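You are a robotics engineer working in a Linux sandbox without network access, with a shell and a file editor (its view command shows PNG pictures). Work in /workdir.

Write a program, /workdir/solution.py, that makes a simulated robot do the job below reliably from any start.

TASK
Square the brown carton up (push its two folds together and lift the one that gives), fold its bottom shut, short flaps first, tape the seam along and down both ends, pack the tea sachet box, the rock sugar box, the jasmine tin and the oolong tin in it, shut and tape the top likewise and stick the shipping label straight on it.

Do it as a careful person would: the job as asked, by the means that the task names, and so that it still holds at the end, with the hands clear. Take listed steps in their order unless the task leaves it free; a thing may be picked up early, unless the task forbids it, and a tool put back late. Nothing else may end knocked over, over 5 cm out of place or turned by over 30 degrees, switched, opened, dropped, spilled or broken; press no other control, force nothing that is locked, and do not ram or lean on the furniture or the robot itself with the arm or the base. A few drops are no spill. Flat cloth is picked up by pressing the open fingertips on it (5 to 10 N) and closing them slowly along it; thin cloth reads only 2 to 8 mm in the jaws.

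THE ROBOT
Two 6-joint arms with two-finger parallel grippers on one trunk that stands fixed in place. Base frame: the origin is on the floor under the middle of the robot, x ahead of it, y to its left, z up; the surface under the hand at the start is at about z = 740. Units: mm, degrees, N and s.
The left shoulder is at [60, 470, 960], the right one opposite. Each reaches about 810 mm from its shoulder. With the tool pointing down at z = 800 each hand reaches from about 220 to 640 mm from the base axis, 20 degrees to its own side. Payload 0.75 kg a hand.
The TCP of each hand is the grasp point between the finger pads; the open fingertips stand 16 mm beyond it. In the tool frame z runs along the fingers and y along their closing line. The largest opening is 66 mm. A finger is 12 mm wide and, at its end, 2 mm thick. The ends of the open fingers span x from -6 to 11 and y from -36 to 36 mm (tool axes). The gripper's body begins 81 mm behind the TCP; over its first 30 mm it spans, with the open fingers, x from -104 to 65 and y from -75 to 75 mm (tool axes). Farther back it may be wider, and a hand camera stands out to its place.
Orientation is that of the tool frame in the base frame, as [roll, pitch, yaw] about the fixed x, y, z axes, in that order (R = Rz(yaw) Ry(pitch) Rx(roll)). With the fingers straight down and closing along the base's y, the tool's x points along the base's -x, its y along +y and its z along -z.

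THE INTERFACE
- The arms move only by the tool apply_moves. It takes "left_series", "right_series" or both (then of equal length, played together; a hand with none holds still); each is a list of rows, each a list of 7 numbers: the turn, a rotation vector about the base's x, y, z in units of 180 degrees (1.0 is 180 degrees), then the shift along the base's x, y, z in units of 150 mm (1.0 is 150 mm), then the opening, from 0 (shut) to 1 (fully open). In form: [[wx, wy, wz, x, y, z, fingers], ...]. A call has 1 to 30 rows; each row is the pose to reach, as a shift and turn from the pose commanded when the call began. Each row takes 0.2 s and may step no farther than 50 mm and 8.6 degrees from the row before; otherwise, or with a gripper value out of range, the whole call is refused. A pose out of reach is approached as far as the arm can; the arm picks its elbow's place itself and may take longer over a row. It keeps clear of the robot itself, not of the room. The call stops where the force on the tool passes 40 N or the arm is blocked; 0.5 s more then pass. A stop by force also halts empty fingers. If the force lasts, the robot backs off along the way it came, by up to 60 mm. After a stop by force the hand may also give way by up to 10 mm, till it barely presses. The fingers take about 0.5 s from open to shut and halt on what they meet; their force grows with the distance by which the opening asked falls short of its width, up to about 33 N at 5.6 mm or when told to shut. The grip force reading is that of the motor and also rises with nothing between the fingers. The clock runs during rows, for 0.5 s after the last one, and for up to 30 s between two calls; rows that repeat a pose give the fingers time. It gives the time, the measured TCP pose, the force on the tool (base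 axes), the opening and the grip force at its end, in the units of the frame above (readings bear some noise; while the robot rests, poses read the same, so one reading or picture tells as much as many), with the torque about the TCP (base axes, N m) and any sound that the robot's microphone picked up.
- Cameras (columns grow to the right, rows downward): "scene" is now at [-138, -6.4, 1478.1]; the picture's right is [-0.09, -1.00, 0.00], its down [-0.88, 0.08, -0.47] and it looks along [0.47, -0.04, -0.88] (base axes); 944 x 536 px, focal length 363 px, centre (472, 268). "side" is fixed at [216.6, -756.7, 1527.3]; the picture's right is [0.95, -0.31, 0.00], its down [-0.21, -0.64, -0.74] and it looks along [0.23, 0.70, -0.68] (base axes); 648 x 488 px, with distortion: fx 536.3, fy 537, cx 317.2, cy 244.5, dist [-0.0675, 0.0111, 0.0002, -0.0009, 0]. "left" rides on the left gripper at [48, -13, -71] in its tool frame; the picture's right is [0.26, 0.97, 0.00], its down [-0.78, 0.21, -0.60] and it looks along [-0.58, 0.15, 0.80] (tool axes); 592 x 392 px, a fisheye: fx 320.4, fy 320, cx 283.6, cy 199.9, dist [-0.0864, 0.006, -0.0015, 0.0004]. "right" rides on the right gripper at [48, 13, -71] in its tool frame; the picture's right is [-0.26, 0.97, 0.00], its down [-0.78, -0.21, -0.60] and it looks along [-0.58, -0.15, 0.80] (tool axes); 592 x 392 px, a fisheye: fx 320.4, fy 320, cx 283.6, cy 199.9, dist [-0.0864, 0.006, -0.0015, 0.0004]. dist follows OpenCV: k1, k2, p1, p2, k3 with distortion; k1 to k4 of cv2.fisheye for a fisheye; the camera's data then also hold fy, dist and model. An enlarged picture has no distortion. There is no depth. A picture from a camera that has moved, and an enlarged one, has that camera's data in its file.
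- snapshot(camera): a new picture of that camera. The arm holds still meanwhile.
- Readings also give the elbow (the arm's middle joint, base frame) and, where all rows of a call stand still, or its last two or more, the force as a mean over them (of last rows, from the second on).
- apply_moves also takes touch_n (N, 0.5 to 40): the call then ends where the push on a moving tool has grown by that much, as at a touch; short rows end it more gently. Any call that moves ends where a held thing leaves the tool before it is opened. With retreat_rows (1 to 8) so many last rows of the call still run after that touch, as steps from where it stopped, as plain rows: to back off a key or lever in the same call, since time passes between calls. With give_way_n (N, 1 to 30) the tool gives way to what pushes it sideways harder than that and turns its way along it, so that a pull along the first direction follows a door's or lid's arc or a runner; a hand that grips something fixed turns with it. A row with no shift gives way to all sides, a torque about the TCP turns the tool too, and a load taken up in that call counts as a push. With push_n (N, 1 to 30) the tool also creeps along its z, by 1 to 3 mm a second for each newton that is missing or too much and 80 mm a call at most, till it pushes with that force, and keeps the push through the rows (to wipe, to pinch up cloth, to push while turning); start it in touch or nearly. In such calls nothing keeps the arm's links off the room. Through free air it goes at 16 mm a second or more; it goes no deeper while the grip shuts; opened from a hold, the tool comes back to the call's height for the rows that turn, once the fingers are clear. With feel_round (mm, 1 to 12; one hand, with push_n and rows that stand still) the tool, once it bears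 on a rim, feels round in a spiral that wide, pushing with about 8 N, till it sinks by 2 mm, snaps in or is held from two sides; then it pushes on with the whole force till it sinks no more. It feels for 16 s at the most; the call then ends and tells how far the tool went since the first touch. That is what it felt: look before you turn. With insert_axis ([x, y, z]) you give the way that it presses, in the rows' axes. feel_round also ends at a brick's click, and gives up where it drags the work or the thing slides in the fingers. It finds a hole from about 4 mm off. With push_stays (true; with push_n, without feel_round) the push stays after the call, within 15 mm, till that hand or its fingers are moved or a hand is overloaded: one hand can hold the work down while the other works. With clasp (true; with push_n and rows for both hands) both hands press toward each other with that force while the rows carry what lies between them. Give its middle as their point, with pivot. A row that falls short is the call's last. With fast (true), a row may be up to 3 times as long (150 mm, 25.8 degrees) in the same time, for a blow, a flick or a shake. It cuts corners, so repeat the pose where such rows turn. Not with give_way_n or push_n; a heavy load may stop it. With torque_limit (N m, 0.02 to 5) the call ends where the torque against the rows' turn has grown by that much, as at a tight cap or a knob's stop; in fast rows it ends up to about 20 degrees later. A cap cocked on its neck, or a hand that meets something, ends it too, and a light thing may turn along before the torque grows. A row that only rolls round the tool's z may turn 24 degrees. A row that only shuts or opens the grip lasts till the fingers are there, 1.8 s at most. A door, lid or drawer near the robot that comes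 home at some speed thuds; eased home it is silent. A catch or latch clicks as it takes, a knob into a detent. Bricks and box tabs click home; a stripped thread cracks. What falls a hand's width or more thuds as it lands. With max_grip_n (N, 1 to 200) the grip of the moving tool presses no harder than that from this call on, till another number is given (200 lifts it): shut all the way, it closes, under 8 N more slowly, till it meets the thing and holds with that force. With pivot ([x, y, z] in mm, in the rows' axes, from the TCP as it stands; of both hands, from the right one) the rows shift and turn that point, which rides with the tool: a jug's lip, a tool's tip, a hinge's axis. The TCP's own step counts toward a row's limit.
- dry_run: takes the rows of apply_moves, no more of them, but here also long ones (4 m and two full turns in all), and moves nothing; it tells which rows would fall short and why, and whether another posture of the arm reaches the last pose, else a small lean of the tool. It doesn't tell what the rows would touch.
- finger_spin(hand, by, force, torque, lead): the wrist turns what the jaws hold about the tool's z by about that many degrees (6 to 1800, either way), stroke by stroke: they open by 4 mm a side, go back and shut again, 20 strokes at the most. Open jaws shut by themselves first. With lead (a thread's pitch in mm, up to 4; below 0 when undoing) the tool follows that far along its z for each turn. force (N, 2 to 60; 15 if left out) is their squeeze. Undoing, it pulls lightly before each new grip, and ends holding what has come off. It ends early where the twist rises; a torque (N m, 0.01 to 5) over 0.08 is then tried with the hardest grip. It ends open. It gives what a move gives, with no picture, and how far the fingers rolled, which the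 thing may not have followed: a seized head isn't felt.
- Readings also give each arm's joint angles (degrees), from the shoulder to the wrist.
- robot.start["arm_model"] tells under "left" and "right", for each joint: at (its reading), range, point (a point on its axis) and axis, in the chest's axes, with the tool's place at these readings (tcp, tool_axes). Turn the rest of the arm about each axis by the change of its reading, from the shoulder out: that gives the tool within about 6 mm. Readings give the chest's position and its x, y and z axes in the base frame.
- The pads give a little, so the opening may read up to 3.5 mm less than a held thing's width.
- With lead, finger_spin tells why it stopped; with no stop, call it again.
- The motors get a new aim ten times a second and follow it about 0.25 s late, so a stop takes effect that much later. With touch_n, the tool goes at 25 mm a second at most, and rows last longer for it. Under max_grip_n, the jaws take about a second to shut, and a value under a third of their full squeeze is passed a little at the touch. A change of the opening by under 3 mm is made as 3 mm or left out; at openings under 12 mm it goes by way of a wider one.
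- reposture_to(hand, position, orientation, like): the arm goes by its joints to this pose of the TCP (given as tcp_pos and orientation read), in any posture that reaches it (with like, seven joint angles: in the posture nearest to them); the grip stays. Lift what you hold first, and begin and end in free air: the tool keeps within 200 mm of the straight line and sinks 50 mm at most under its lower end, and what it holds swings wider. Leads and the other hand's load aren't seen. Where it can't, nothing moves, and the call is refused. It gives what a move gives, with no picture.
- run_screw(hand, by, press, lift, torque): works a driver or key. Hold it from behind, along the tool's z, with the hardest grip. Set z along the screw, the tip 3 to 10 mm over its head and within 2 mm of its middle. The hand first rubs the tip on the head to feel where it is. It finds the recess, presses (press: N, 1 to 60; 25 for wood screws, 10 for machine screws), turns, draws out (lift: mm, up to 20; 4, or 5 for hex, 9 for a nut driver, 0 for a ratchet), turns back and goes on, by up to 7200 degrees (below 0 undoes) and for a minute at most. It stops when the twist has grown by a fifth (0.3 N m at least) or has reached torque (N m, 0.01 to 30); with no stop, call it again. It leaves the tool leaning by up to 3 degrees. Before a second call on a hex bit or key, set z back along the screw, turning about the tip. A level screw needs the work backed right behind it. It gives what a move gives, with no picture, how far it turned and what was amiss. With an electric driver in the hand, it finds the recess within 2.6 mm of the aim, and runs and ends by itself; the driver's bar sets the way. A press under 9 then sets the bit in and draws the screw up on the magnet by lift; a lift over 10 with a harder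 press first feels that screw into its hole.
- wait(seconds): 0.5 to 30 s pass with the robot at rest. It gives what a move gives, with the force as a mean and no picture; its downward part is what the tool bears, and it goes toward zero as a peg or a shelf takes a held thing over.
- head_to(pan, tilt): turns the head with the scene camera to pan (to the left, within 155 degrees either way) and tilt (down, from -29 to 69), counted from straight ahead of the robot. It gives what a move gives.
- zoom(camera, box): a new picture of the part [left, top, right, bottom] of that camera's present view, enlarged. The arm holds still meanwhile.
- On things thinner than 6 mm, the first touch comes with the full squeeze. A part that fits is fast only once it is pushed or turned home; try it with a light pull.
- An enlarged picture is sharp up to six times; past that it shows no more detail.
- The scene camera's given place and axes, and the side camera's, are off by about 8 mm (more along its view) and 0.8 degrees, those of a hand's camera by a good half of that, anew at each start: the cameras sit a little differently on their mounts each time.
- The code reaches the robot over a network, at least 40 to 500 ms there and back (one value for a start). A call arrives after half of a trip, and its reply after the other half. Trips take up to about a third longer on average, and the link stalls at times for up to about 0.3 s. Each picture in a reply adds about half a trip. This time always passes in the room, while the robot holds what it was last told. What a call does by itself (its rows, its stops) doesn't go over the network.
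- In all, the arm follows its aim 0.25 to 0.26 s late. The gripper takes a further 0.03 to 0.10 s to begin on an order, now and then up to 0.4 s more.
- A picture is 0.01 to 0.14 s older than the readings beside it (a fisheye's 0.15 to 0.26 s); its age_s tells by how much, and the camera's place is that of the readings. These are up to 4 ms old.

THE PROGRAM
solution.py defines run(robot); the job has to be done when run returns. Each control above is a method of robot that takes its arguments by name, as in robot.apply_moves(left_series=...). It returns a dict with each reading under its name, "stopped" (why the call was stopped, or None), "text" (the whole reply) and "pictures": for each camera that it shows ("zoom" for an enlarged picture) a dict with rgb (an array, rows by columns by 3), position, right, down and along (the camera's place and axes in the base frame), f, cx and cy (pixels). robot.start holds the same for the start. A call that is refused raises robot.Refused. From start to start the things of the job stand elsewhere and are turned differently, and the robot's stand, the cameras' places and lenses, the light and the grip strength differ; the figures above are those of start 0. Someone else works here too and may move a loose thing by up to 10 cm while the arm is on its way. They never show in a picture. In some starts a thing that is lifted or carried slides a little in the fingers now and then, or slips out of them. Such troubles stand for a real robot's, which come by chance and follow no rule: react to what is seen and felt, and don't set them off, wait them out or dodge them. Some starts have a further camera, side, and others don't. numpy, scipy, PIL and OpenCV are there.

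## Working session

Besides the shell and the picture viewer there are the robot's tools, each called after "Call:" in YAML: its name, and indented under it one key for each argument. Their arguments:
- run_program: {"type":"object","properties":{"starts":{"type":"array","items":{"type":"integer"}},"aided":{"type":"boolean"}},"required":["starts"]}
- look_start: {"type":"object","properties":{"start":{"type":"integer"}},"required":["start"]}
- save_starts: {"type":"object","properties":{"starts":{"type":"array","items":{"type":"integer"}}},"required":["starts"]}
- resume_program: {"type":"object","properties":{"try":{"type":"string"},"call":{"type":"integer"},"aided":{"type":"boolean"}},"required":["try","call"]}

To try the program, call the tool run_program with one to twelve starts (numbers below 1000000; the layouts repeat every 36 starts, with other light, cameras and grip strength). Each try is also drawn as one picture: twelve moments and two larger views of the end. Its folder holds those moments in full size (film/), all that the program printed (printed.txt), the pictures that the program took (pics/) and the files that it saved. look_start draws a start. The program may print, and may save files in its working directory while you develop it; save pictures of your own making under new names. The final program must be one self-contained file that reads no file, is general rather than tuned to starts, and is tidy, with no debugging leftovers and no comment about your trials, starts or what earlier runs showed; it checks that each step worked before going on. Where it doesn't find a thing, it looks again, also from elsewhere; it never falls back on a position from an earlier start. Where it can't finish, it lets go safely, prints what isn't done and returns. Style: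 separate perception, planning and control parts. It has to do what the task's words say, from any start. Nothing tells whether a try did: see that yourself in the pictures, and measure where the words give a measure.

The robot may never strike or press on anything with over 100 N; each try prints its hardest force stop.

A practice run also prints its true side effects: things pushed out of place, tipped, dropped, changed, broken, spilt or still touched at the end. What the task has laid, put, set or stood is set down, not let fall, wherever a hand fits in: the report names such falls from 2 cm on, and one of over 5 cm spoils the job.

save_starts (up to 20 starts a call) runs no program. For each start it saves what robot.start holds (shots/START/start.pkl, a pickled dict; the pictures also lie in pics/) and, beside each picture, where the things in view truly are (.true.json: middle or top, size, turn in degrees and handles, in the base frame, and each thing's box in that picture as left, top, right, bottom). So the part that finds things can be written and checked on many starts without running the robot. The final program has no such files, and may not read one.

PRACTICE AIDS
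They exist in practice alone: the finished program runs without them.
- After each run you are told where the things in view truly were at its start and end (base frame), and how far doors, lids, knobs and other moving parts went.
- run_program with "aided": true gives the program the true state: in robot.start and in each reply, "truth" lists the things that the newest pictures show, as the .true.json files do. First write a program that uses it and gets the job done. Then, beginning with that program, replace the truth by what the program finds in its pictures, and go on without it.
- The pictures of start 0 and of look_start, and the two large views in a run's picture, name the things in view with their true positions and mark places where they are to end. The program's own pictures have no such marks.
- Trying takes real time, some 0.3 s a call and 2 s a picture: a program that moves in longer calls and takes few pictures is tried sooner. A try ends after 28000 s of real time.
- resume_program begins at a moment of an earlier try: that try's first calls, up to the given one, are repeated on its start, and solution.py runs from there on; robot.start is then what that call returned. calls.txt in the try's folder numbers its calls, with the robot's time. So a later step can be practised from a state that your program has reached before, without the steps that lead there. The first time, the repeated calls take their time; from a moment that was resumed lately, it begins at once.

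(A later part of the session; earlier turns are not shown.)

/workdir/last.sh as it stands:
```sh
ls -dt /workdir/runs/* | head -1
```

Call:
run_program:
  starts: [127,132,133,135,136,140,141,115,116,110,122,130]
  aided: true

```text
start 127: the program ran to its end; ended at 2852 s after 1137 calls; force stops 0; side effects: none; picture: runs/112_start127/film.png
truly, at the start (base frame, mm): brown carton middle [430.0, -5.0, 742.0], turned -90.0 degrees; tea sachet box middle [473.0, 166.0, 761.0], turned 151.0 degrees; brown carton inside top [385.0, -5.0, 818.0], turned -90.0 degrees; rock sugar box middle [635.0, 304.0, 758.0], turned 29.0 degrees; jasmine tin middle [598.0, 102.0, 761.0], turned 95.0 degrees; oolong tin middle [390.0, 302.0, 761.0], turned 158.0 degrees; shipping label middle [585.0, -350.0, 815.0], turned -90.0 degrees; brown carton back bottom flap middle [341.0, -155.0, 751.0], turned to 0.0 degrees (shut 90.0, open 0.0); brown carton right bottom flap middle [345.0, -190.0, 744.0], turned to -0.0 degrees (shut 90.0, open 0.0); brown carton back wall middle [430.0, -155.0, 751.0], turned to 178.0 degrees (shut 90.0, open 0.0); brown carton right wall middle [430.0, -190.0, 744.0], turned to 2.0 degrees (shut 90.0, open 0.0); brown carton front bottom flap middle [341.0, -5.0, 742.0], turned to 0.0 degrees (shut 90.0, open 0.0); brown carton left bottom flap middle [345.0, 30.0, 748.0], turned to 0.0 degrees (shut 90.0, open 0.0); brown carton back top flap middle [519.0, -155.0, 751.0], turned to 0.0 degrees (shut 90.0, open 0.0); brown carton left wall middle [430.0, 30.0, 748.0], turned to 2.0 degrees (shut 90.0, open 0.0); brown carton right top flap middle [515.0, -190.0, 744.0], turned to -0.0 degrees (shut 90.0, open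 0.0)
truly, at the end (base frame, mm): brown carton middle [409.0, 48.0, 792.0], turned -36.0 degrees; tea sachet box middle [426.0, -61.0, 768.0], turned 57.0 degrees; brown carton inside top [364.0, -14.0, 748.0], turned -36.0 degrees; rock sugar box middle [300.0, 31.0, 765.0], turned -129.0 degrees; jasmine tin middle [350.0, -47.0, 764.0], turned 26.0 degrees; oolong tin middle [378.0, 9.0, 764.0], turned -45.0 degrees; shipping label middle [335.0, -42.0, 845.0], turned 54.0 degrees; red tape gun middle [462.0, -505.0, 769.0], turned -4.0 degrees
truly, parts that move: brown carton back bottom flap turns from 90 (shut) to 0 (open) degrees: 0 at the start, -1.5 to 90.6 on the way, 90 at the end; brown carton right bottom flap turns from 90 (shut) to 0 (open) degrees: -0 at the start, -1.3 to 153.2 on the way, 89.7 at the end; brown carton back wall turns from 90 (shut) to 0 (open) degrees: 178 at the start, 45 to 178 on the way, 91 at the end; brown carton right wall turns from 90 (shut) to 0 (open) degrees: 2 at the start, 2 to 135 on the way, 89 at the end; brown carton front bottom flap turns from 90 (shut) to 0 (open) degrees: 0 at the start, 0 to 90.5 on the way, 90 at the end; brown carton left bottom flap turns from 90 (shut) to 0 (open) degrees: 0 at the start, -0.7 to 157.5 on the way, 89.7 at the end; brown carton back top flap turns from 90 (shut) to 0 (open) degrees: 0 at the start, -45.8 to 90.3 on the way, 90.3 at the end; brown carton left wall turns from 90 (shut) to 0 (open) degrees: 2 at the start, 2 to 135 on the way, 89 at the end

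start 132: the program ran to its end; ended at 3437 s after 1348 calls; force stops 0; side effects: none; picture: runs/112_start132/film.png
truly, at the start (base frame, mm): brown carton middle [413.0, 4.0, 742.0], turned -96.0 degrees; tea sachet box middle [408.0, 314.0, 761.0], turned 111.0 degrees; brown carton inside top [368.0, 8.0, 818.0], turned -96.0 degrees; rock sugar box middle [542.0, 261.0, 758.0], turned 125.0 degrees; jasmine tin middle [405.0, 173.0, 761.0], turned -109.0 degrees; oolong tin middle [296.0, 280.0, 761.0], turned -56.0 degrees; shipping label middle [476.0, -328.0, 815.0], turned -106.0 degrees; brown carton back bottom flap middle [309.0, -137.0, 751.0], turned to 0.0 degrees (shut 90.0, open 0.0); brown carton back wall middle [398.0, -146.0, 751.0], turned to 178.0 degrees (shut 90.0, open 0.0); brown carton front bottom flap middle [324.0, 12.0, 742.0], turned to 0.0 degrees (shut 90.0, open 0.0); brown carton left bottom flap middle [332.0, 47.0, 748.0], turned to 0.0 degrees (shut 90.0, open 0.0); brown carton left wall middle [416.0, 39.0, 748.0], turned to 2.0 degrees (shut 90.0, open 0.0); brown carton back top flap middle [486.0, -154.0, 751.0], turned to 0.0 degrees (shut 90.0, open 0.0); brown carton front top flap middle [501.0, -5.0, 742.0], turned to 0.0 degrees (shut 90.0, open 0.0); brown carton left top flap middle [501.0, 30.0, 748.0], turned to 0.0 degrees (shut 90.0, open 0.0); label feeder middle [501.0, -335.0, 777.0], turned -106.0 degrees
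truly, at the end (base frame, mm): brown carton middle [413.0, 40.0, 792.0], turned -37.0 degrees; tea sachet box middle [433.0, -67.0, 768.0], turned -121.0 degrees; brown carton inside top [368.0, -21.0, 748.0], turned -37.0 degrees; rock sugar box middle [305.0, 22.0, 765.0], turned -129.0 degrees; jasmine tin middle [353.0, -52.0, 764.0], turned -146.0 degrees; oolong tin middle [381.0, 1.0, 764.0], turned 113.0 degrees; shipping label middle [340.0, -47.0, 845.0], turned 54.0 degrees; label feeder middle [500.0, -335.0, 777.0], turned -106.0 degrees; red tape gun middle [489.0, -577.0, 769.0], turned 5.0 degrees
truly, parts that move: brown carton back bottom flap turns from 90 (shut) to 0 (open) degrees: 0 at the start, -1.2 to 90.5 on the way, 90 at the end; brown carton back wall turns from 90 (shut) to 0 (open) degrees: 178 at the start, 45 to 178 on the way, 91.4 at the end; brown carton front bottom flap turns from 90 (shut) to 0 (open) degrees: 0 at the start, 0 to 90.4 on the way, 90 at the end; brown carton left bottom flap turns from 90 (shut) to 0 (open) degrees: 0 at the start, -2 to 156 on the way, 89.7 at the end; brown carton left wall turns from 90 (shut) to 0 (open) degrees: 2 at the start, 2 to 135 on the way, 88.6 at the end; brown carton back top flap turns from 90 (shut) to 0 (open) degrees: 0 at the start, -43.3 to 90.3 on the way, 90.2 at the end; brown carton front top flap turns from 90 (shut) to 0 (open) degrees: 0 at the start, -43.8 to 90.3 on the way, 90.1 at the end; brown carton left top flap turns from 90 (shut) to 0 (open) degrees: 0 at the start, -0.4 to 116.3 on the way, 89.9 at the end

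start 133: the program ran to its end; ended at 502 s after 201 calls; force stops 1, the hardest at 40 N; side effects: none; picture: runs/112_start133/film.png
truly, at the start (base frame, mm): brown carton middle [430.0, 45.0, 742.0], turned -90.0 degrees; tea sachet box middle [522.0, 194.0, 761.0], turned 1.0 degrees; brown carton inside top [385.0, 45.0, 818.0], turned -90.0 degrees; rock sugar box middle [566.0, 326.0, 758.0], turned 18.0 degrees; jasmine tin middle [421.0, 231.0, 761.0], turned 12.0 degrees; oolong tin middle [313.0, 358.0, 761.0], turned -144.0 degrees; shipping label middle [585.0, -300.0, 815.0], turned -90.0 degrees; brown carton left bottom flap middle [345.0, 80.0, 748.0], turned to 0.0 degrees (shut 90.0, open 0.0); brown carton left wall middle [430.0, 80.0, 748.0], turned to 2.0 degrees (shut 90.0, open 0.0); brown carton back bottom flap middle [341.0, -105.0, 751.0], turned to 0.0 degrees (shut 90.0, open 0.0); brown carton right bottom flap middle [345.0, -140.0, 744.0], turned to -0.0 degrees (shut 90.0, open 0.0); brown carton front bottom flap middle [341.0, 45.0, 742.0], turned to 0.0 degrees (shut 90.0, open 0.0); brown carton back wall middle [430.0, -105.0, 751.0], turned to 178.0 degrees (shut 90.0, open 0.0); brown carton left top flap middle [515.0, 80.0, 748.0], turned to 0.0 degrees (shut 90.0, open 0.0); brown carton right wall middle [430.0, -140.0, 744.0], turned to 2.0 degrees (shut 90.0, open 0.0); brown carton front top flap middle [519.0, 45.0, 742.0], turned to 0.0 degrees (shut 90.0, open 0.0)
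truly, at the end (base frame, mm): brown carton middle [430.0, 45.0, 742.0], turned -90.0 degrees; tea sachet box middle [522.0, 193.0, 761.0], turned 1.0 degrees; brown carton inside top [385.0, 45.0, 818.0], turned -90.0 degrees; rock sugar box middle [585.0, 315.0, 758.0], turned 24.0 degrees; jasmine tin middle [340.0, 401.0, 761.0], turned 11.0 degrees; oolong tin middle [426.0, 405.0, 761.0], turned -131.0 degrees; shipping label middle [585.0, -300.0, 815.0], turned -90.0 degrees; brown carton left top flap middle [515.0, 80.0, 748.0], turned to 0.0 degrees (shut 90.0, open 0.0); brown carton left wall middle [430.0, 80.0, 748.0], turned to 2.0 degrees (shut 90.0, open 0.0); brown carton front top flap middle [519.0, 45.0, 742.0], turned to 0.0 degrees (shut 90.0, open 0.0); brown carton left bottom flap middle [345.0, 80.0, 748.0], turned to 0.0 degrees (shut 90.0, open 0.0); brown carton front bottom flap middle [341.0, 45.0, 742.0], turned to 0.0 degrees (shut 90.0, open 0.0); leaflet middle [789.0, 50.0, 873.0], turned -90.0 degrees; brown carton back top flap middle [519.0, -105.0, 751.0], turned to 0.0 degrees (shut 90.0, open 0.0); brown carton back wall middle [430.0, -105.0, 751.0], turned to 178.0 degrees (shut 90.0, open 0.0); brown carton right top flap middle [515.0, -140.0, 744.0], turned to -0.0 degrees (shut 90.0, open 0.0)
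truly, parts that move: brown carton left bottom flap turns from 90 (shut) to 0 (open) degrees: 0 at the start, 0 to 0 on the way, 0 at the end; brown carton left wall turns from 90 (shut) to 0 (open) degrees: 2 at the start, 2 to 2 on the way, 2 at the end; brown carton back bottom flap turns from 90 (shut) to 0 (open) degrees: 0 at the start, 0 to 0 on the way, 0 at the end; brown carton right bottom flap turns from 90 (shut) to 0 (open) degrees: -0 at the start, -0 to -0 on the way, -0 at the end; brown carton front bottom flap turns from 90 (shut) to 0 (open) degrees: 0 at the start, 0 to 0 on the way, 0 at the end; brown carton back wall turns from 90 (shut) to 0 (open) degrees: 178 at the start, 178 to 178 on the way, 178 at the end; brown carton left top flap turns from 90 (shut) to 0 (open) degrees: 0 at the start, 0 to 0 on the way, 0 at the end; brown carton right wall turns from 90 (shut) to 0 (open) degrees: 2 at the start, 2 to 2 on the way, 2 at the end

start 135: the program ran to its end; ended at 2318 s after 948 calls; force stops 1, the hardest at 48 N; side effects: none; picture: runs/112_start135/film.png
truly, at the start (base frame, mm): brown carton middle [375.0, 35.0, 742.0], turned -89.0 degrees; tea sachet box middle [420.0, 408.0, 761.0], turned 91.0 degrees; brown carton inside top [330.0, 34.0, 818.0], turned -89.0 degrees; rock sugar box middle [558.0, 379.0, 758.0], turned -176.0 degrees; jasmine tin middle [532.0, 218.0, 761.0], turned -118.0 degrees; oolong tin middle [421.0, 253.0, 761.0], turned -61.0 degrees; shipping label middle [642.0, -268.0, 815.0], turned -106.0 degrees; brown carton back bottom flap middle [288.0, -116.0, 751.0], turned to 0.0 degrees (shut 90.0, open 0.0); brown carton front bottom flap middle [286.0, 34.0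, 742.0], turned to 0.0 degrees (shut 90.0, open 0.0); brown carton left bottom flap middle [289.0, 69.0, 748.0], turned to 0.0 degrees (shut 90.0, open 0.0); brown carton back wall middle [377.0, -115.0, 751.0], turned to 178.0 degrees (shut 90.0, open 0.0); brown carton left wall middle [374.0, 70.0, 748.0], turned to 2.0 degrees (shut 90.0, open 0.0); brown carton back top flap middle [466.0, -114.0, 751.0], turned to 0.0 degrees (shut 90.0, open 0.0); brown carton front top flap middle [464.0, 36.0, 742.0], turned to 0.0 degrees (shut 90.0, open 0.0); brown carton left top flap middle [459.0, 71.0, 748.0], turned to 0.0 degrees (shut 90.0, open 0.0)
truly, at the end (base frame, mm): brown carton middle [389.0, 89.0, 792.0], turned -36.0 degrees; tea sachet box middle [410.0, -18.0, 768.0], turned -120.0 degrees; brown carton inside top [343.0, 27.0, 748.0], turned -36.0 degrees; rock sugar box middle [285.0, 77.0, 765.0], turned -133.0 degrees; jasmine tin middle [332.0, -1.0, 764.0], turned -161.0 degrees; oolong tin middle [361.0, 54.0, 764.0], turned 90.0 degrees; shipping label middle [317.0, 2.0, 845.0], turned 54.0 degrees; red tape gun middle [400.0, -440.0, 769.0], turned -1.0 degrees
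truly, parts that move: brown carton back bottom flap turns from 90 (shut) to 0 (open) degrees: 0 at the start, -1.5 to 90.4 on the way, 90 at the end; brown carton front bottom flap turns from 90 (shut) to 0 (open) degrees: 0 at the start, 0 to 90.4 on the way, 90 at the end; brown carton left bottom flap turns from 90 (shut) to 0 (open) degrees: 0 at the start, -1.5 to 156.9 on the way, 89.7 at the end; brown carton back wall turns from 90 (shut) to 0 (open) degrees: 178 at the start, 45 to 178 on the way, 91.7 at the end; brown carton left wall turns from 90 (shut) to 0 (open) degrees: 2 at the start, 2 to 135 on the way, 88.3 at the end; brown carton back top flap turns from 90 (shut) to 0 (open) degrees: 0 at the start, -43.9 to 90.3 on the way, 90.2 at the end; brown carton front top flap turns from 90 (shut) to 0 (open) degrees: 0 at the start, -42.4 to 90.3 on the way, 90.1 at the end; brown carton left top flap turns from 90 (shut) to 0 (open) degrees: 0 at the start, 0 to 113.7 on the way, 89.8 at the end

start 136: the program ran to its end; ended at 2479 s after 997 calls; force stops 0; side effects: none; picture: runs/112_start136/film.png
truly, at the start (base frame, mm): brown carton middle [435.0, -55.0, 742.0], turned -80.0 degrees; tea sachet box middle [630.0, 288.0, 761.0], turned -78.0 degrees; brown carton inside top [391.0, -63.0, 818.0], turned -80.0 degrees; rock sugar box middle [338.0, 300.0, 758.0], turned -33.0 degrees; jasmine tin middle [474.0, 121.0, 761.0], turned 71.0 degrees; oolong tin middle [505.0, 265.0, 761.0], turned -102.0 degrees; shipping label middle [683.0, -345.0, 815.0], turned -112.0 degrees; brown carton left bottom flap middle [345.0, -35.0, 748.0], turned to 0.0 degrees (shut 90.0, open 0.0); brown carton front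 bottom flap middle [348.0, -70.0, 742.0], turned to 0.0 degrees (shut 90.0, open 0.0); brown carton left wall middle [429.0, -20.0, 748.0], turned to 2.0 degrees (shut 90.0, open 0.0); brown carton back bottom flap middle [374.0, -218.0, 751.0], turned to 0.0 degrees (shut 90.0, open 0.0); brown carton left top flap middle [512.0, -5.0, 748.0], turned to 0.0 degrees (shut 90.0, open 0.0); brown carton back wall middle [461.0, -202.0, 751.0], turned to 178.0 degrees (shut 90.0, open 0.0); brown carton front top flap middle [522.0, -39.0, 742.0], turned to 0.0 degrees (shut 90.0, open 0.0); brown carton back top flap middle [549.0, -187.0, 751.0], turned to 0.0 degrees (shut 90.0, open 0.0)
truly, at the end (base frame, mm): brown carton middle [407.0, 45.0, 792.0], turned -37.0 degrees; tea sachet box middle [425.0, -66.0, 768.0], turned 56.0 degrees; brown carton inside top [361.0, -17.0, 748.0], turned -37.0 degrees; jasmine tin middle [345.0, -47.0, 764.0], turned 29.0 degrees; oolong tin middle [374.0, 4.0, 764.0], turned 44.0 degrees; shipping label middle [334.0, -43.0, 845.0], turned 54.0 degrees; red tape gun middle [473.0, -534.0, 769.0], turned -3.0 degrees
truly, parts that move: brown carton left bottom flap turns from 90 (shut) to 0 (open) degrees: 0 at the start, 0 to 157.7 on the way, 89.7 at the end; brown carton front bottom flap turns from 90 (shut) to 0 (open) degrees: 0 at the start, 0 to 90.5 on the way, 90 at the end; brown carton left wall turns from 90 (shut) to 0 (open) degrees: 2 at the start, 2 to 135 on the way, 88.5 at the end; brown carton back bottom flap turns from 90 (shut) to 0 (open) degrees: 0 at the start, -1.7 to 90.5 on the way, 90 at the end; brown carton left top flap turns from 90 (shut) to 0 (open) degrees: 0 at the start, -0.3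 to 115 on the way, 89.9 at the end; brown carton back wall turns from 90 (shut) to 0 (open) degrees: 178 at the start, 45 to 178 on the way, 91.5 at the end; brown carton front top flap turns from 90 (shut) to 0 (open) degrees: 0 at the start, -43.5 to 90.3 on the way, 90.1 at the end; brown carton back top flap turns from 90 (shut) to 0 (open) degrees: 0 at the start, -44.1 to 90.3 on the way, 90.2 at the end

start 140: the program ran to its end; ended at 2556 s after 995 calls; force stops 0; side effects: none; picture: runs/112_start140/film.png
truly, at the start (base frame, mm): brown carton middle [384.0, -48.0, 742.0], turned -92.0 degrees; tea sachet box middle [509.0, 302.0, 761.0], turned 158.0 degrees; brown carton inside top [339.0, -47.0, 818.0], turned -92.0 degrees; rock sugar box middle [624.0, 149.0, 758.0], turned 173.0 degrees; jasmine tin middle [320.0, 149.0, 761.0], turned 3.0 degrees; oolong tin middle [373.0, 311.0, 761.0], turned 124.0 degrees; shipping label middle [439.0, -375.0, 815.0], turned -91.0 degrees; brown carton left wall middle [385.0, -13.0, 748.0], turned to 2.0 degrees (shut 90.0, open 0.0); brown carton left bottom flap middle [300.0, -10.0, 748.0], turned to 0.0 degrees (shut 90.0, open 0.0); brown carton front bottom flap middle [295.0, -45.0, 742.0], turned to 0.0 degrees (shut 90.0, open 0.0); brown carton back wall middle [379.0, -198.0, 751.0], turned to 178.0 degrees (shut 90.0, open 0.0); brown carton back bottom flap middle [290.0, -195.0, 751.0], turned to 0.0 degrees (shut 90.0, open 0.0); brown carton left top flap middle [470.0, -16.0, 748.0], turned to 0.0 degrees (shut 90.0, open 0.0); brown carton front top flap middle [473.0, -51.0, 742.0], turned to 0.0 degrees (shut 90.0, open 0.0); brown carton back top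 flap middle [468.0, -201.0, 751.0], turned to 0.0 degrees (shut 90.0, open 0.0); label feeder middle [465.0, -376.0, 777.0], turned -91.0 degrees
truly, at the end (base frame, mm): brown carton middle [405.0, 45.0, 792.0], turned -35.0 degrees; tea sachet box middle [426.0, -65.0, 768.0], turned -120.0 degrees; brown carton inside top [360.0, -18.0, 748.0], turned -35.0 degrees; rock sugar box middle [297.0, 24.0, 765.0], turned -128.0 degrees; jasmine tin middle [349.0, -49.0, 764.0], turned -37.0 degrees; oolong tin middle [375.0, 6.0, 764.0], turned -103.0 degrees; shipping label middle [331.0, -45.0, 845.0], turned 56.0 degrees; label feeder middle [465.0, -376.0, 777.0], turned -91.0 degrees; red tape gun middle [535.0, -569.0, 769.0], turned -15.0 degrees
truly, parts that move: brown carton left wall turns from 90 (shut) to 0 (open) degrees: 2 at the start, 2 to 135 on the way, 87.9 at the end; brown carton left bottom flap turns from 90 (shut) to 0 (open) degrees: 0 at the start, -0.9 to 156.4 on the way, 89.7 at the end; brown carton front bottom flap turns from 90 (shut) to 0 (open) degrees: 0 at the start, 0 to 90.4 on the way, 90 at the end; brown carton back wall turns from 90 (shut) to 0 (open) degrees: 178 at the start, 45 to 178 on the way, 92.1 at the end; brown carton back bottom flap turns from 90 (shut) to 0 (open) degrees: 0 at the start, -0.9 to 90.4 on the way, 90 at the end; brown carton left top flap turns from 90 (shut) to 0 (open) degrees: 0 at the start, -0.8 to 114.1 on the way, 90 at the end; brown carton front top flap turns from 90 (shut) to 0 (open) degrees: 0 at the start, -46.2 to 90.4 on the way, 90.1 at the end; brown carton back top flap turns from 90 (shut) to 0 (open) degrees: 0 at the start, -47 to 90.3 on the way, 90.3 at the end

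start 141: the program ran to its end; ended at 2585 s after 1079 calls; force stops 0; side effects: none; picture: runs/112_start141/film.png
truly, at the start (base frame, mm): brown carton middle [423.0, -108.0, 742.0], turned -100.0 degrees; tea sachet box middle [456.0, 146.0, 761.0], turned -81.0 degrees; brown carton inside top [379.0, -100.0, 818.0], turned -100.0 degrees; rock sugar box middle [537.0, 282.0, 758.0], turned -84.0 degrees; jasmine tin middle [437.0, 267.0, 761.0], turned -180.0 degrees; oolong tin middle [362.0, 145.0, 761.0], turned -46.0 degrees; shipping label middle [667.0, -468.0, 815.0], turned -99.0 degrees; brown carton back bottom flap middle [310.0, -241.0, 751.0], turned to 0.0 degrees (shut 90.0, open 0.0); brown carton front bottom flap middle [335.0, -93.0, 742.0], turned to 0.0 degrees (shut 90.0, open 0.0); brown carton left bottom flap middle [345.0, -59.0, 748.0], turned to 0.0 degrees (shut 90.0, open 0.0); brown carton back wall middle [397.0, -256.0, 751.0], turned to 178.0 degrees (shut 90.0, open 0.0); brown carton left wall middle [429.0, -74.0, 748.0], turned to 2.0 degrees (shut 90.0, open 0.0); brown carton back top flap middle [485.0, -271.0, 751.0], turned to 0.0 degrees (shut 90.0, open 0.0); brown carton front top flap middle [510.0, -123.0, 742.0], turned to 0.0 degrees (shut 90.0, open 0.0); brown carton left top flap middle [513.0, -88.0, 748.0], turned to 0.0 degrees (shut 90.0, open 0.0)
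truly, at the end (base frame, mm): brown carton middle [407.0, 45.0, 792.0], turned -36.0 degrees; tea sachet box middle [428.0, -62.0, 768.0], turned 56.0 degrees; brown carton inside top [363.0, -17.0, 748.0], turned -36.0 degrees; rock sugar box middle [300.0, 27.0, 765.0], turned 50.0 degrees; jasmine tin middle [349.0, -47.0, 764.0], turned 150.0 degrees; oolong tin middle [376.0, 7.0, 764.0], turned 106.0 degrees; shipping label middle [334.0, -45.0, 845.0], turned 55.0 degrees; red tape gun middle [450.0, -536.0, 769.0], turned -1.0 degrees
truly, parts that move: brown carton back bottom flap turns from 90 (shut) to 0 (open) degrees: 0 at the start, -2.1 to 90.6 on the way, 90 at the end; brown carton front bottom flap turns from 90 (shut) to 0 (open) degrees: 0 at the start, 0 to 90.6 on the way, 90 at the end; brown carton left bottom flap turns from 90 (shut) to 0 (open) degrees: 0 at the start, -0.1 to 157.2 on the way, 89.7 at the end; brown carton back wall turns from 90 (shut) to 0 (open) degrees: 178 at the start, 45 to 178 on the way, 90.6 at the end; brown carton left wall turns from 90 (shut) to 0 (open) degrees: 2 at the start, 2 to 135 on the way, 89.4 at the end; brown carton back top flap turns from 90 (shut) to 0 (open) degrees: 0 at the start, -43.7 to 90.3 on the way, 90.3 at the end; brown carton front top flap turns from 90 (shut) to 0 (open) degrees: 0 at the start, -43.7 to 90.3 on the way, 90.1 at the end; brown carton left top flap turns from 90 (shut) to 0 (open) degrees: 0 at the start, 0 to 117.3 on the way, 90 at the end

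start 115: the program ran to its end; ended at 1480 s after 525 calls; force stops 0; side effects: none; picture: runs/112_start115/film.png
truly, at the start (base frame, mm): tea sachet box middle [557.0, 168.0, 761.0], turned 93.0 degrees; brown carton inside top [335.0, -5.0, 818.0], turned -90.0 degrees; rock sugar box middle [588.0, -75.0, 758.0], turned 78.0 degrees; jasmine tin middle [383.0, 215.0, 761.0], turned 167.0 degrees; oolong tin middle [598.0, 291.0, 761.0], turned -2.0 degrees; shipping label middle [535.0, -350.0, 815.0], turned -90.0 degrees; brown carton back bottom flap middle [291.0, -155.0, 751.0], turned to 0.0 degrees (shut 90.0, open 0.0); brown carton back wall middle [380.0, -155.0, 751.0], turned to 178.0 degrees (shut 90.0, open 0.0); brown carton front bottom flap middle [291.0, -5.0, 742.0], turned to 0.0 degrees (shut 90.0, open 0.0); brown carton back top flap middle [469.0, -155.0, 751.0], turned to 0.0 degrees (shut 90.0, open 0.0); brown carton left bottom flap middle [295.0, 30.0, 748.0], turned to 0.0 degrees (shut 90.0, open 0.0); brown carton left wall middle [380.0, 30.0, 748.0], turned to 2.0 degrees (shut 90.0, open 0.0); brown carton front top flap middle [469.0, -5.0, 742.0], turned to 0.0 degrees (shut 90.0, open 0.0); brown carton left top flap middle [465.0, 30.0, 748.0], turned to 0.0 degrees (shut 90.0, open 0.0); label feeder middle [561.0, -350.0, 777.0], turned -90.0 degrees
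truly, at the end (base frame, mm): brown carton middle [300.0, -85.0, 866.0], turned -40.0 degrees; tea sachet box middle [373.0, 464.0, 761.0], turned -146.0 degrees; brown carton inside top [349.0, -26.0, 911.0], turned -40.0 degrees; rock sugar box middle [470.0, 324.0, 758.0], turned 18.0 degrees; jasmine tin middle [428.0, 397.0, 761.0], turned -180.0 degrees; oolong tin middle [598.0, 291.0, 761.0], turned -2.0 degrees; shipping label middle [535.0, -350.0, 815.0], turned -90.0 degrees
truly, parts that move: brown carton back bottom flap turns from 90 (shut) to 0 (open) degrees: 0 at the start, -0.9 to 90.4 on the way, 51.6 at the end; brown carton back wall turns from 90 (shut) to 0 (open) degrees: 178 at the start, 45 to 178 on the way, 91.2 at the end; brown carton front bottom flap turns from 90 (shut) to 0 (open) degrees: 0 at the start, 0 to 90.4 on the way, 50.5 at the end; brown carton back top flap turns from 90 (shut) to 0 (open) degrees: 0 at the start, 0 to 1.8 on the way, 0.4 at the end; brown carton left bottom flap turns from 90 (shut) to 0 (open) degrees: 0 at the start, -1.6 to 157.7 on the way, 93.4 at the end; brown carton left wall turns from 90 (shut) to 0 (open) degrees: 2 at the start, 2 to 135 on the way, 88.8 at the end; brown carton front top flap turns from 90 (shut) to 0 (open) degrees: 0 at the start, -0.3 to 1.5 on the way, 1.5 at the end; brown carton left top flap turns from 90 (shut) to 0 (open) degrees: 0 at the start, 0 to 0 on the way, 0 at the end

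start 116: the program ran to its end; ended at 2452 s after 1005 calls; force stops 0; side effects: none; picture: runs/112_start116/film.png
truly, at the start (base frame, mm): brown carton middle [357.0, -56.0, 742.0], turned -80.0 degrees; tea sachet box middle [413.0, 154.0, 761.0], turned -75.0 degrees; brown carton inside top [313.0, -64.0, 818.0], turned -80.0 degrees; rock sugar box middle [558.0, 341.0, 758.0], turned 72.0 degrees; jasmine tin middle [437.0, 304.0, 761.0], turned 81.0 degrees; oolong tin middle [544.0, 98.0, 761.0], turned -128.0 degrees; shipping label middle [559.0, -382.0, 815.0], turned -85.0 degrees; brown carton back bottom flap middle [294.0, -219.0, 751.0], turned to 0.0 degrees (shut 90.0, open 0.0); brown carton back wall middle [382.0, -204.0, 751.0], turned to 178.0 degrees (shut 90.0, open 0.0); brown carton left top flap middle [435.0, -8.0, 748.0], turned to 0.0 degrees (shut 90.0, open 0.0); brown carton front bottom flap middle [269.0, -71.0, 742.0], turned to 0.0 degrees (shut 90.0, open 0.0); brown carton left wall middle [351.0, -22.0, 748.0], turned to 2.0 degrees (shut 90.0, open 0.0); brown carton left bottom flap middle [267.0, -36.0, 748.0], turned to 0.0 degrees (shut 90.0, open 0.0); brown carton back top flap middle [470.0, -189.0, 751.0], turned to 0.0 degrees (shut 90.0, open 0.0); brown carton front top flap middle [445.0, -42.0, 742.0], turned to 0.0 degrees (shut 90.0, open 0.0); label feeder middle [585.0, -379.0, 777.0], turned -85.0 degrees
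truly, at the end (base frame, mm): brown carton middle [404.0, 42.0, 792.0], turned -39.0 degrees; tea sachet box middle [415.0, -70.0, 768.0], turned 53.0 degrees; brown carton inside top [356.0, -18.0, 748.0], turned -39.0 degrees; rock sugar box middle [293.0, 29.0, 765.0], turned -134.0 degrees; jasmine tin middle [337.0, -50.0, 764.0], turned 38.0 degrees; oolong tin middle [369.0, 2.0, 764.0], turned 160.0 degrees; shipping label middle [322.0, -42.0, 845.0], turned 52.0 degrees; red tape gun middle [457.0, -563.0, 769.0], turned -9.0 degrees; label feeder middle [585.0, -379.0, 777.0], turned -85.0 degrees
truly, parts that move: brown carton back bottom flap turns from 90 (shut) to 0 (open) degrees: 0 at the start, -1.5 to 90.5 on the way, 90 at the end; brown carton back wall turns from 90 (shut) to 0 (open) degrees: 178 at the start, 45 to 178 on the way, 90.6 at the end; brown carton left top flap turns from 90 (shut) to 0 (open) degrees: 0 at the start, -0.1 to 116.3 on the way, 89.9 at the end; brown carton front bottom flap turns from 90 (shut) to 0 (open) degrees: 0 at the start, -0.3 to 90.5 on the way, 90 at the end; brown carton left wall turns from 90 (shut) to 0 (open) degrees: 2 at the start, 2 to 135 on the way, 89.4 at the end; brown carton left bottom flap turns from 90 (shut) to 0 (open) degrees: 0 at the start, -0.7 to 157.6 on the way, 89.7 at the end; brown carton back top flap turns from 90 (shut) to 0 (open) degrees: 0 at the start, -44.6 to 90.3 on the way, 90.3 at the end; brown carton front top flap turns from 90 (shut) to 0 (open) degrees: 0 at the start, -43.1 to 90.3 on the way, 90.1 at the end

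start 110: the program ran to its end; ended at 1653 s after 748 calls; force stops 0; side effects: none; picture: runs/112_start110/film.png
truly, at the start (base frame, mm): brown carton middle [279.0, -59.0, 742.0], turned -69.0 degrees; tea sachet box middle [480.0, 49.0, 761.0], turned -122.0 degrees; brown carton inside top [237.0, -75.0, 818.0], turned -69.0 degrees; rock sugar box middle [542.0, -88.0, 758.0], turned 2.0 degrees; jasmine tin middle [501.0, 194.0, 761.0], turned 99.0 degrees; oolong tin middle [365.0, 197.0, 761.0], turned 12.0 degrees; shipping label middle [482.0, -483.0, 815.0], turned -97.0 degrees; brown carton back wall middle [333.0, -199.0, 751.0], turned to 178.0 degrees (shut 90.0, open 0.0); brown carton back top flap middle [416.0, -167.0, 751.0], turned to 0.0 degrees (shut 90.0, open 0.0); brown carton back bottom flap middle [250.0, -231.0, 751.0], turned to 0.0 degrees (shut 90.0, open 0.0); brown carton left wall middle [267.0, -26.0, 748.0], turned to 2.0 degrees (shut 90.0, open 0.0); brown carton front top flap middle [362.0, -27.0, 742.0], turned to 0.0 degrees (shut 90.0, open 0.0); brown carton left top flap middle [346.0, 4.0, 748.0], turned to 0.0 degrees (shut 90.0, open 0.0); brown carton front bottom flap middle [196.0, -91.0, 742.0], turned to 0.0 degrees (shut 90.0, open 0.0); brown carton left bottom flap middle [187.0, -56.0, 748.0], turned to 0.0 degrees (shut 90.0, open 0.0)
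truly, at the end (base frame, mm): brown carton middle [311.0, -85.0, 866.0], turned -33.0 degrees; tea sachet box middle [486.0, 258.0, 761.0], turned 176.0 degrees; brown carton inside top [352.0, -20.0, 911.0], turned -33.0 degrees; rock sugar box middle [333.0, 347.0, 758.0], turned 0.0 degrees; jasmine tin middle [542.0, 346.0, 761.0], turned 93.0 degrees; oolong tin middle [452.0, 348.0, 761.0], turned 11.0 degrees; shipping label middle [482.0, -483.0, 815.0], turned -97.0 degrees; label feeder middle [508.0, -487.0, 777.0], turned -97.0 degrees
truly, parts that move: brown carton back wall turns from 90 (shut) to 0 (open) degrees: 178 at the start, 45 to 178 on the way, 91.6 at the end; brown carton back top flap turns from 90 (shut) to 0 (open) degrees: 0 at the start, -2.3 to 1.8 on the way, 0.6 at the end; brown carton back bottom flap turns from 90 (shut) to 0 (open) degrees: 0 at the start, -1.7 to 90.4 on the way, 90.4 at the end; brown carton left wall turns from 90 (shut) to 0 (open) degrees: 2 at the start, 2 to 135 on the way, 88.4 at the end; brown carton front top flap turns from 90 (shut) to 0 (open) degrees: 0 at the start, -0.1 to 3.5 on the way, 0.4 at the end; brown carton left top flap turns from 90 (shut) to 0 (open) degrees: 0 at the start, 0 to 0.4 on the way, 0.1 at the end; brown carton front bottom flap turns from 90 (shut) to 0 (open) degrees: 0 at the start, -0.8 to 90.4 on the way, 90.3 at the end; brown carton left bottom flap turns from 90 (shut) to 0 (open) degrees: 0 at the start, -2.6 to 154.5 on the way, 90.6 at the end

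start 122: the program ran to its end; ended at 2764 s after 1146 calls; force stops 0; side effects: none; picture: runs/112_start122/film.png
truly, at the start (base frame, mm): brown carton middle [468.0, -60.0, 742.0], turned -97.0 degrees; tea sachet box middle [484.0, 162.0, 761.0], turned -175.0 degrees; brown carton inside top [424.0, -54.0, 818.0], turned -97.0 degrees; rock sugar box middle [622.0, 177.0, 758.0], turned 69.0 degrees; jasmine tin middle [313.0, 100.0, 761.0], turned -32.0 degrees; oolong tin middle [384.0, 345.0, 761.0], turned 77.0 degrees; shipping label middle [667.0, -346.0, 815.0], turned -97.0 degrees; brown carton left bottom flap middle [387.0, -15.0, 748.0], turned to 0.0 degrees (shut 90.0, open 0.0); brown carton front bottom flap middle [380.0, -49.0, 742.0], turned to 0.0 degrees (shut 90.0, open 0.0); brown carton left wall middle [472.0, -25.0, 748.0], turned to 2.0 degrees (shut 90.0, open 0.0); brown carton back bottom flap middle [363.0, -198.0, 751.0], turned to 0.0 degrees (shut 90.0, open 0.0); brown carton back wall middle [451.0, -208.0, 751.0], turned to 178.0 degrees (shut 90.0, open 0.0); brown carton left top flap middle [556.0, -34.0, 748.0], turned to 0.0 degrees (shut 90.0, open 0.0); brown carton front top flap middle [556.0, -70.0, 742.0], turned to 0.0 degrees (shut 90.0, open 0.0); brown carton back top flap middle [539.0, -219.0, 751.0], turned to 0.0 degrees (shut 90.0, open 0.0)
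truly, at the end (base frame, mm): brown carton middle [411.0, 45.0, 792.0], turned -36.0 degrees; tea sachet box middle [429.0, -67.0, 768.0], turned 57.0 degrees; brown carton inside top [366.0, -17.0, 748.0], turned -36.0 degrees; rock sugar box middle [302.0, 28.0, 765.0], turned -130.0 degrees; jasmine tin middle [352.0, -45.0, 764.0], turned -61.0 degrees; oolong tin middle [381.0, 10.0, 764.0], turned -131.0 degrees; shipping label middle [341.0, -44.0, 845.0], turned 54.0 degrees; red tape gun middle [430.0, -557.0, 769.0], turned -7.0 degrees
truly, parts that move: brown carton left bottom flap turns from 90 (shut) to 0 (open) degrees: 0 at the start, -1.7 to 157.9 on the way, 89.7 at the end; brown carton front bottom flap turns from 90 (shut) to 0 (open) degrees: 0 at the start, 0 to 90.4 on the way, 90 at the end; brown carton left wall turns from 90 (shut) to 0 (open) degrees: 2 at the start, 2 to 135 on the way, 88.3 at the end; brown carton back bottom flap turns from 90 (shut) to 0 (open) degrees: 0 at the start, -1.3 to 90.4 on the way, 90 at the end; brown carton back wall turns from 90 (shut) to 0 (open) degrees: 178 at the start, 45 to 178 on the way, 91.7 at the end; brown carton left top flap turns from 90 (shut) to 0 (open) degrees: 0 at the start, -0.2 to 116.2 on the way, 89.8 at the end; brown carton front top flap turns from 90 (shut) to 0 (open) degrees: 0 at the start, -43.2 to 90.3 on the way, 90.1 at the end; brown carton back top flap turns from 90 (shut) to 0 (open) degrees: 0 at the start, -43.8 to 90.3 on the way, 90.1 at the end

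start 130: the program ran to its end; ended at 2850 s after 1175 calls; force stops 2, the hardest at 40 N; side effects: none; picture: runs/112_start130/film.png
truly, at the start (base frame, mm): brown carton middle [400.0, 128.0, 742.0], turned -87.0 degrees; tea sachet box middle [471.0, 497.0, 761.0], turned 12.0 degrees; brown carton inside top [355.0, 126.0, 818.0], turned -87.0 degrees; rock sugar box middle [344.0, 314.0, 758.0], turned 93.0 degrees; jasmine tin middle [594.0, 100.0, 761.0], turned -137.0 degrees; oolong tin middle [336.0, 518.0, 761.0], turned -95.0 degrees; shipping label middle [656.0, -204.0, 815.0], turned -103.0 degrees; brown carton back bottom flap middle [319.0, -26.0, 751.0], turned to 0.0 degrees (shut 90.0, open 0.0); brown carton back wall middle [408.0, -21.0, 751.0], turned to 178.0 degrees (shut 90.0, open 0.0); brown carton front bottom flap middle [311.0, 124.0, 742.0], turned to 0.0 degrees (shut 90.0, open 0.0); brown carton left bottom flap middle [313.0, 159.0, 748.0], turned to 0.0 degrees (shut 90.0, open 0.0); brown carton left wall middle [398.0, 163.0, 748.0], turned to 2.0 degrees (shut 90.0, open 0.0); brown carton back top flap middle [496.0, -17.0, 751.0], turned to 0.0 degrees (shut 90.0, open 0.0); brown carton front top flap middle [488.0, 133.0, 742.0], turned to 0.0 degrees (shut 90.0, open 0.0); brown carton left top flap middle [483.0, 168.0, 748.0], turned to 0.0 degrees (shut 90.0, open 0.0)
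truly, at the end (base frame, mm): brown carton middle [388.0, 27.0, 792.0], turned -44.0 degrees; tea sachet box middle [390.0, -88.0, 768.0], turned 49.0 degrees; brown carton inside top [335.0, -28.0, 748.0], turned -44.0 degrees; rock sugar box middle [278.0, 20.0, 765.0], turned -136.0 degrees; jasmine tin middle [317.0, -56.0, 765.0], turned 87.0 degrees; oolong tin middle [355.0, -3.0, 765.0], turned 87.0 degrees; shipping label middle [656.0, -204.0, 815.0], turned -103.0 degrees
truly, parts that move: brown carton back bottom flap turns from 90 (shut) to 0 (open) degrees: 0 at the start, -1.5 to 90.7 on the way, 90 at the end; brown carton back wall turns from 90 (shut) to 0 (open) degrees: 178 at the start, 45 to 178 on the way, 90.9 at the end; brown carton front bottom flap turns from 90 (shut) to 0 (open) degrees: 0 at the start, -1.5 to 90.6 on the way, 90 at the end; brown carton left bottom flap turns from 90 (shut) to 0 (open) degrees: 0 at the start, -2 to 158.5 on the way, 89.8 at the end; brown carton left wall turns from 90 (shut) to 0 (open) degrees: 2 at the start, 2 to 135 on the way, 89.1 at the end; brown carton back top flap turns from 90 (shut) to 0 (open) degrees: 0 at the start, -48.9 to 90.3 on the way, 90 at the end; brown carton front top flap turns from 90 (shut) to 0 (open) degrees: 0 at the start, -46.5 to 90.3 on the way, 90.3 at the end; brown carton left top flap turns from 90 (shut) to 0 (open) degrees: 0 at the start, -0.5 to 120.8 on the way, 90 at the end
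```

```bash
cd /workdir; d=$(./last.sh); n=$(basename $d | cut -c1-3); for f in runs/${n}_start*; do echo "$f: $(grep -E '^==' $f/log.txt | tail -1)"; grep -E "TROUBLE|GAVE|Error" $f/log.txt | cut -c1-190; done
```

```text
runs/112_start110: == 4 fold its bottom shut done, ck 399, t 0 cpu 9
  [481] TROUBLE the tape gun is off its track @ persist:2207 tape:2757 run_tape:2789 roll:2729
  [601] TROUBLE the tape gun is off its track @ persist:2207 tape:2757 run_tape:2789 roll:2729
  [685] TROUBLE there is no room for the arms @ persist:2207 tape:2745 take_gun:2671 approach:2140
  [743] TROUBLE there is no room for the arms @ persist:2207 tape:2745 take_gun:2671 approach:2140
GAVE UP tape the bottom there is no room for the arms
runs/112_start115: == 4 fold its bottom shut done, ck 330, t 0 cpu 8
  [381] TROUBLE stopped in row 11 (right hand): the held thing left the tool; the commanded pose is now the measured @ persist:2207 tape:2747 approach:2141 begin:2049 travel:2036
  [430] TROUBLE the tape gun is not to be found @ persist:2207 tape:2745 take_gun:2667 locate:2122
  [475] TROUBLE the tape gun is not to be found @ persist:2207 tape:2745 take_gun:2667 locate:2122
  [520] TROUBLE the tape gun is not to be found @ persist:2207 tape:2745 take_gun:2667 locate:2122
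GAVE UP tape the bottom the tape gun is not to be found
runs/112_start116: == 12 take the hands away done, ck 1005, t 2452 cpu 0
  [581] TROUBLE stopped in row 5 (left hand): the held thing left the tool; the commanded pose is now the measured o @ persist:2207 pack:2605 put_in:2626 begin:2049 travel:2036
runs/112_start122: == 12 take the hands away done, ck 1146, t 0 cpu 0
  [458] TROUBLE the tape gun is off its track @ persist:2207 tape:2757 run_tape:2789 roll:2729
runs/112_start127: == 12 take the hands away done, ck 1137, t 0 cpu 0
  [141] TROUBLE stopped in row 1 (left hand): the held thing left the tool; the commanded pose is now the measured o @ persist:2207 clear_table:2312 stow:2278
  [463] TROUBLE the tape gun is off its track @ persist:2207 tape:2757 run_tape:2789 roll:2729
runs/112_start130: == 10 tape the top done, ck 957, t 0 cpu 15
  [353] TROUBLE stopped in row 2 (right hand): the force on the tool passed its limit at 40 N (the readings are from @ persist:2207 tape:2745 take_gun:2677
  [381] TROUBLE stopped in row 2 (right hand): the force on the tool passed its limit at 40 N (the readings are from @ persist:2207 tape:2745 take_gun:2677
  [1008] TROUBLE the label feeder does not stay in its place @ persist:2207 label:2850 take_label:2871 approach:2148
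  [1062] TROUBLE the label feeder does not stay in its place @ persist:2207 label:2850 take_label:2871 approach:2148
  [1116] TROUBLE the label feeder does not stay in its place @ persist:2207 label:2850 take_label:2871 approach:2148
  [1170] TROUBLE the label feeder does not stay in its place @ persist:2207 label:2850 take_label:2871 approach:2148
GAVE UP stick the label on the label feeder does not stay in its place
runs/112_start132: == 12 take the hands away done, ck 1348, t 3437 cpu 0
  [413] TROUBLE the tape gun is off its track @ persist:2207 tape:2757 run_tape:2789 roll:2729
  [522] TROUBLE the tape gun is off its track @ persist:2207 tape:2757 run_tape:2788 roll:2729
  [663] TROUBLE the tape gun is off its track @ persist:2207 tape:2757 run_tape:2789 roll:2729
runs/112_start133: == 0 look the table over done, ck 83, t 0 cpu 28
  [142] TROUBLE stopped in row 17 (left hand): the force on the tool passed its limit at 40 N (the readings are from @ persist:2207 clear_table:2312 stow:2276 pick_up:2255
  [160] TROUBLE the left arm cannot reach [518. 205. 836.] @ persist:2207 clear_table:2312 stow:2276 pick_up:2255
  [178] TROUBLE the left arm cannot reach [519. 193. 843.] @ persist:2207 clear_table:2312 stow:2276 pick_up:2255
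  [196] TROUBLE the left arm cannot reach [520. 193. 843.] @ persist:2207 clear_table:2312 stow:2276 pick_up:2255
GAVE UP clear the goods out of the way the left arm cannot reach [520. 193. 843.]
runs/112_start135: == 12 take the hands away done, ck 948, t 0 cpu 0
  [534] TROUBLE stopped in row 5 (left hand): the force on the tool passed its limit at 48 N (the readings are from  @ persist:2207 pack:2605 put_in:2624 pick_up:2257
runs/112_start136: == 12 take the hands away done, ck 997, t 2479 cpu 0
runs/112_start140: == 12 take the hands away done, ck 995, t 0 cpu 0
runs/112_start141: == 12 take the hands away done, ck 1079, t 2585 cpu 0
  [401] TROUBLE the tape gun is off its track @ persist:2207 tape:2757 run_tape:2789 roll:2729
```

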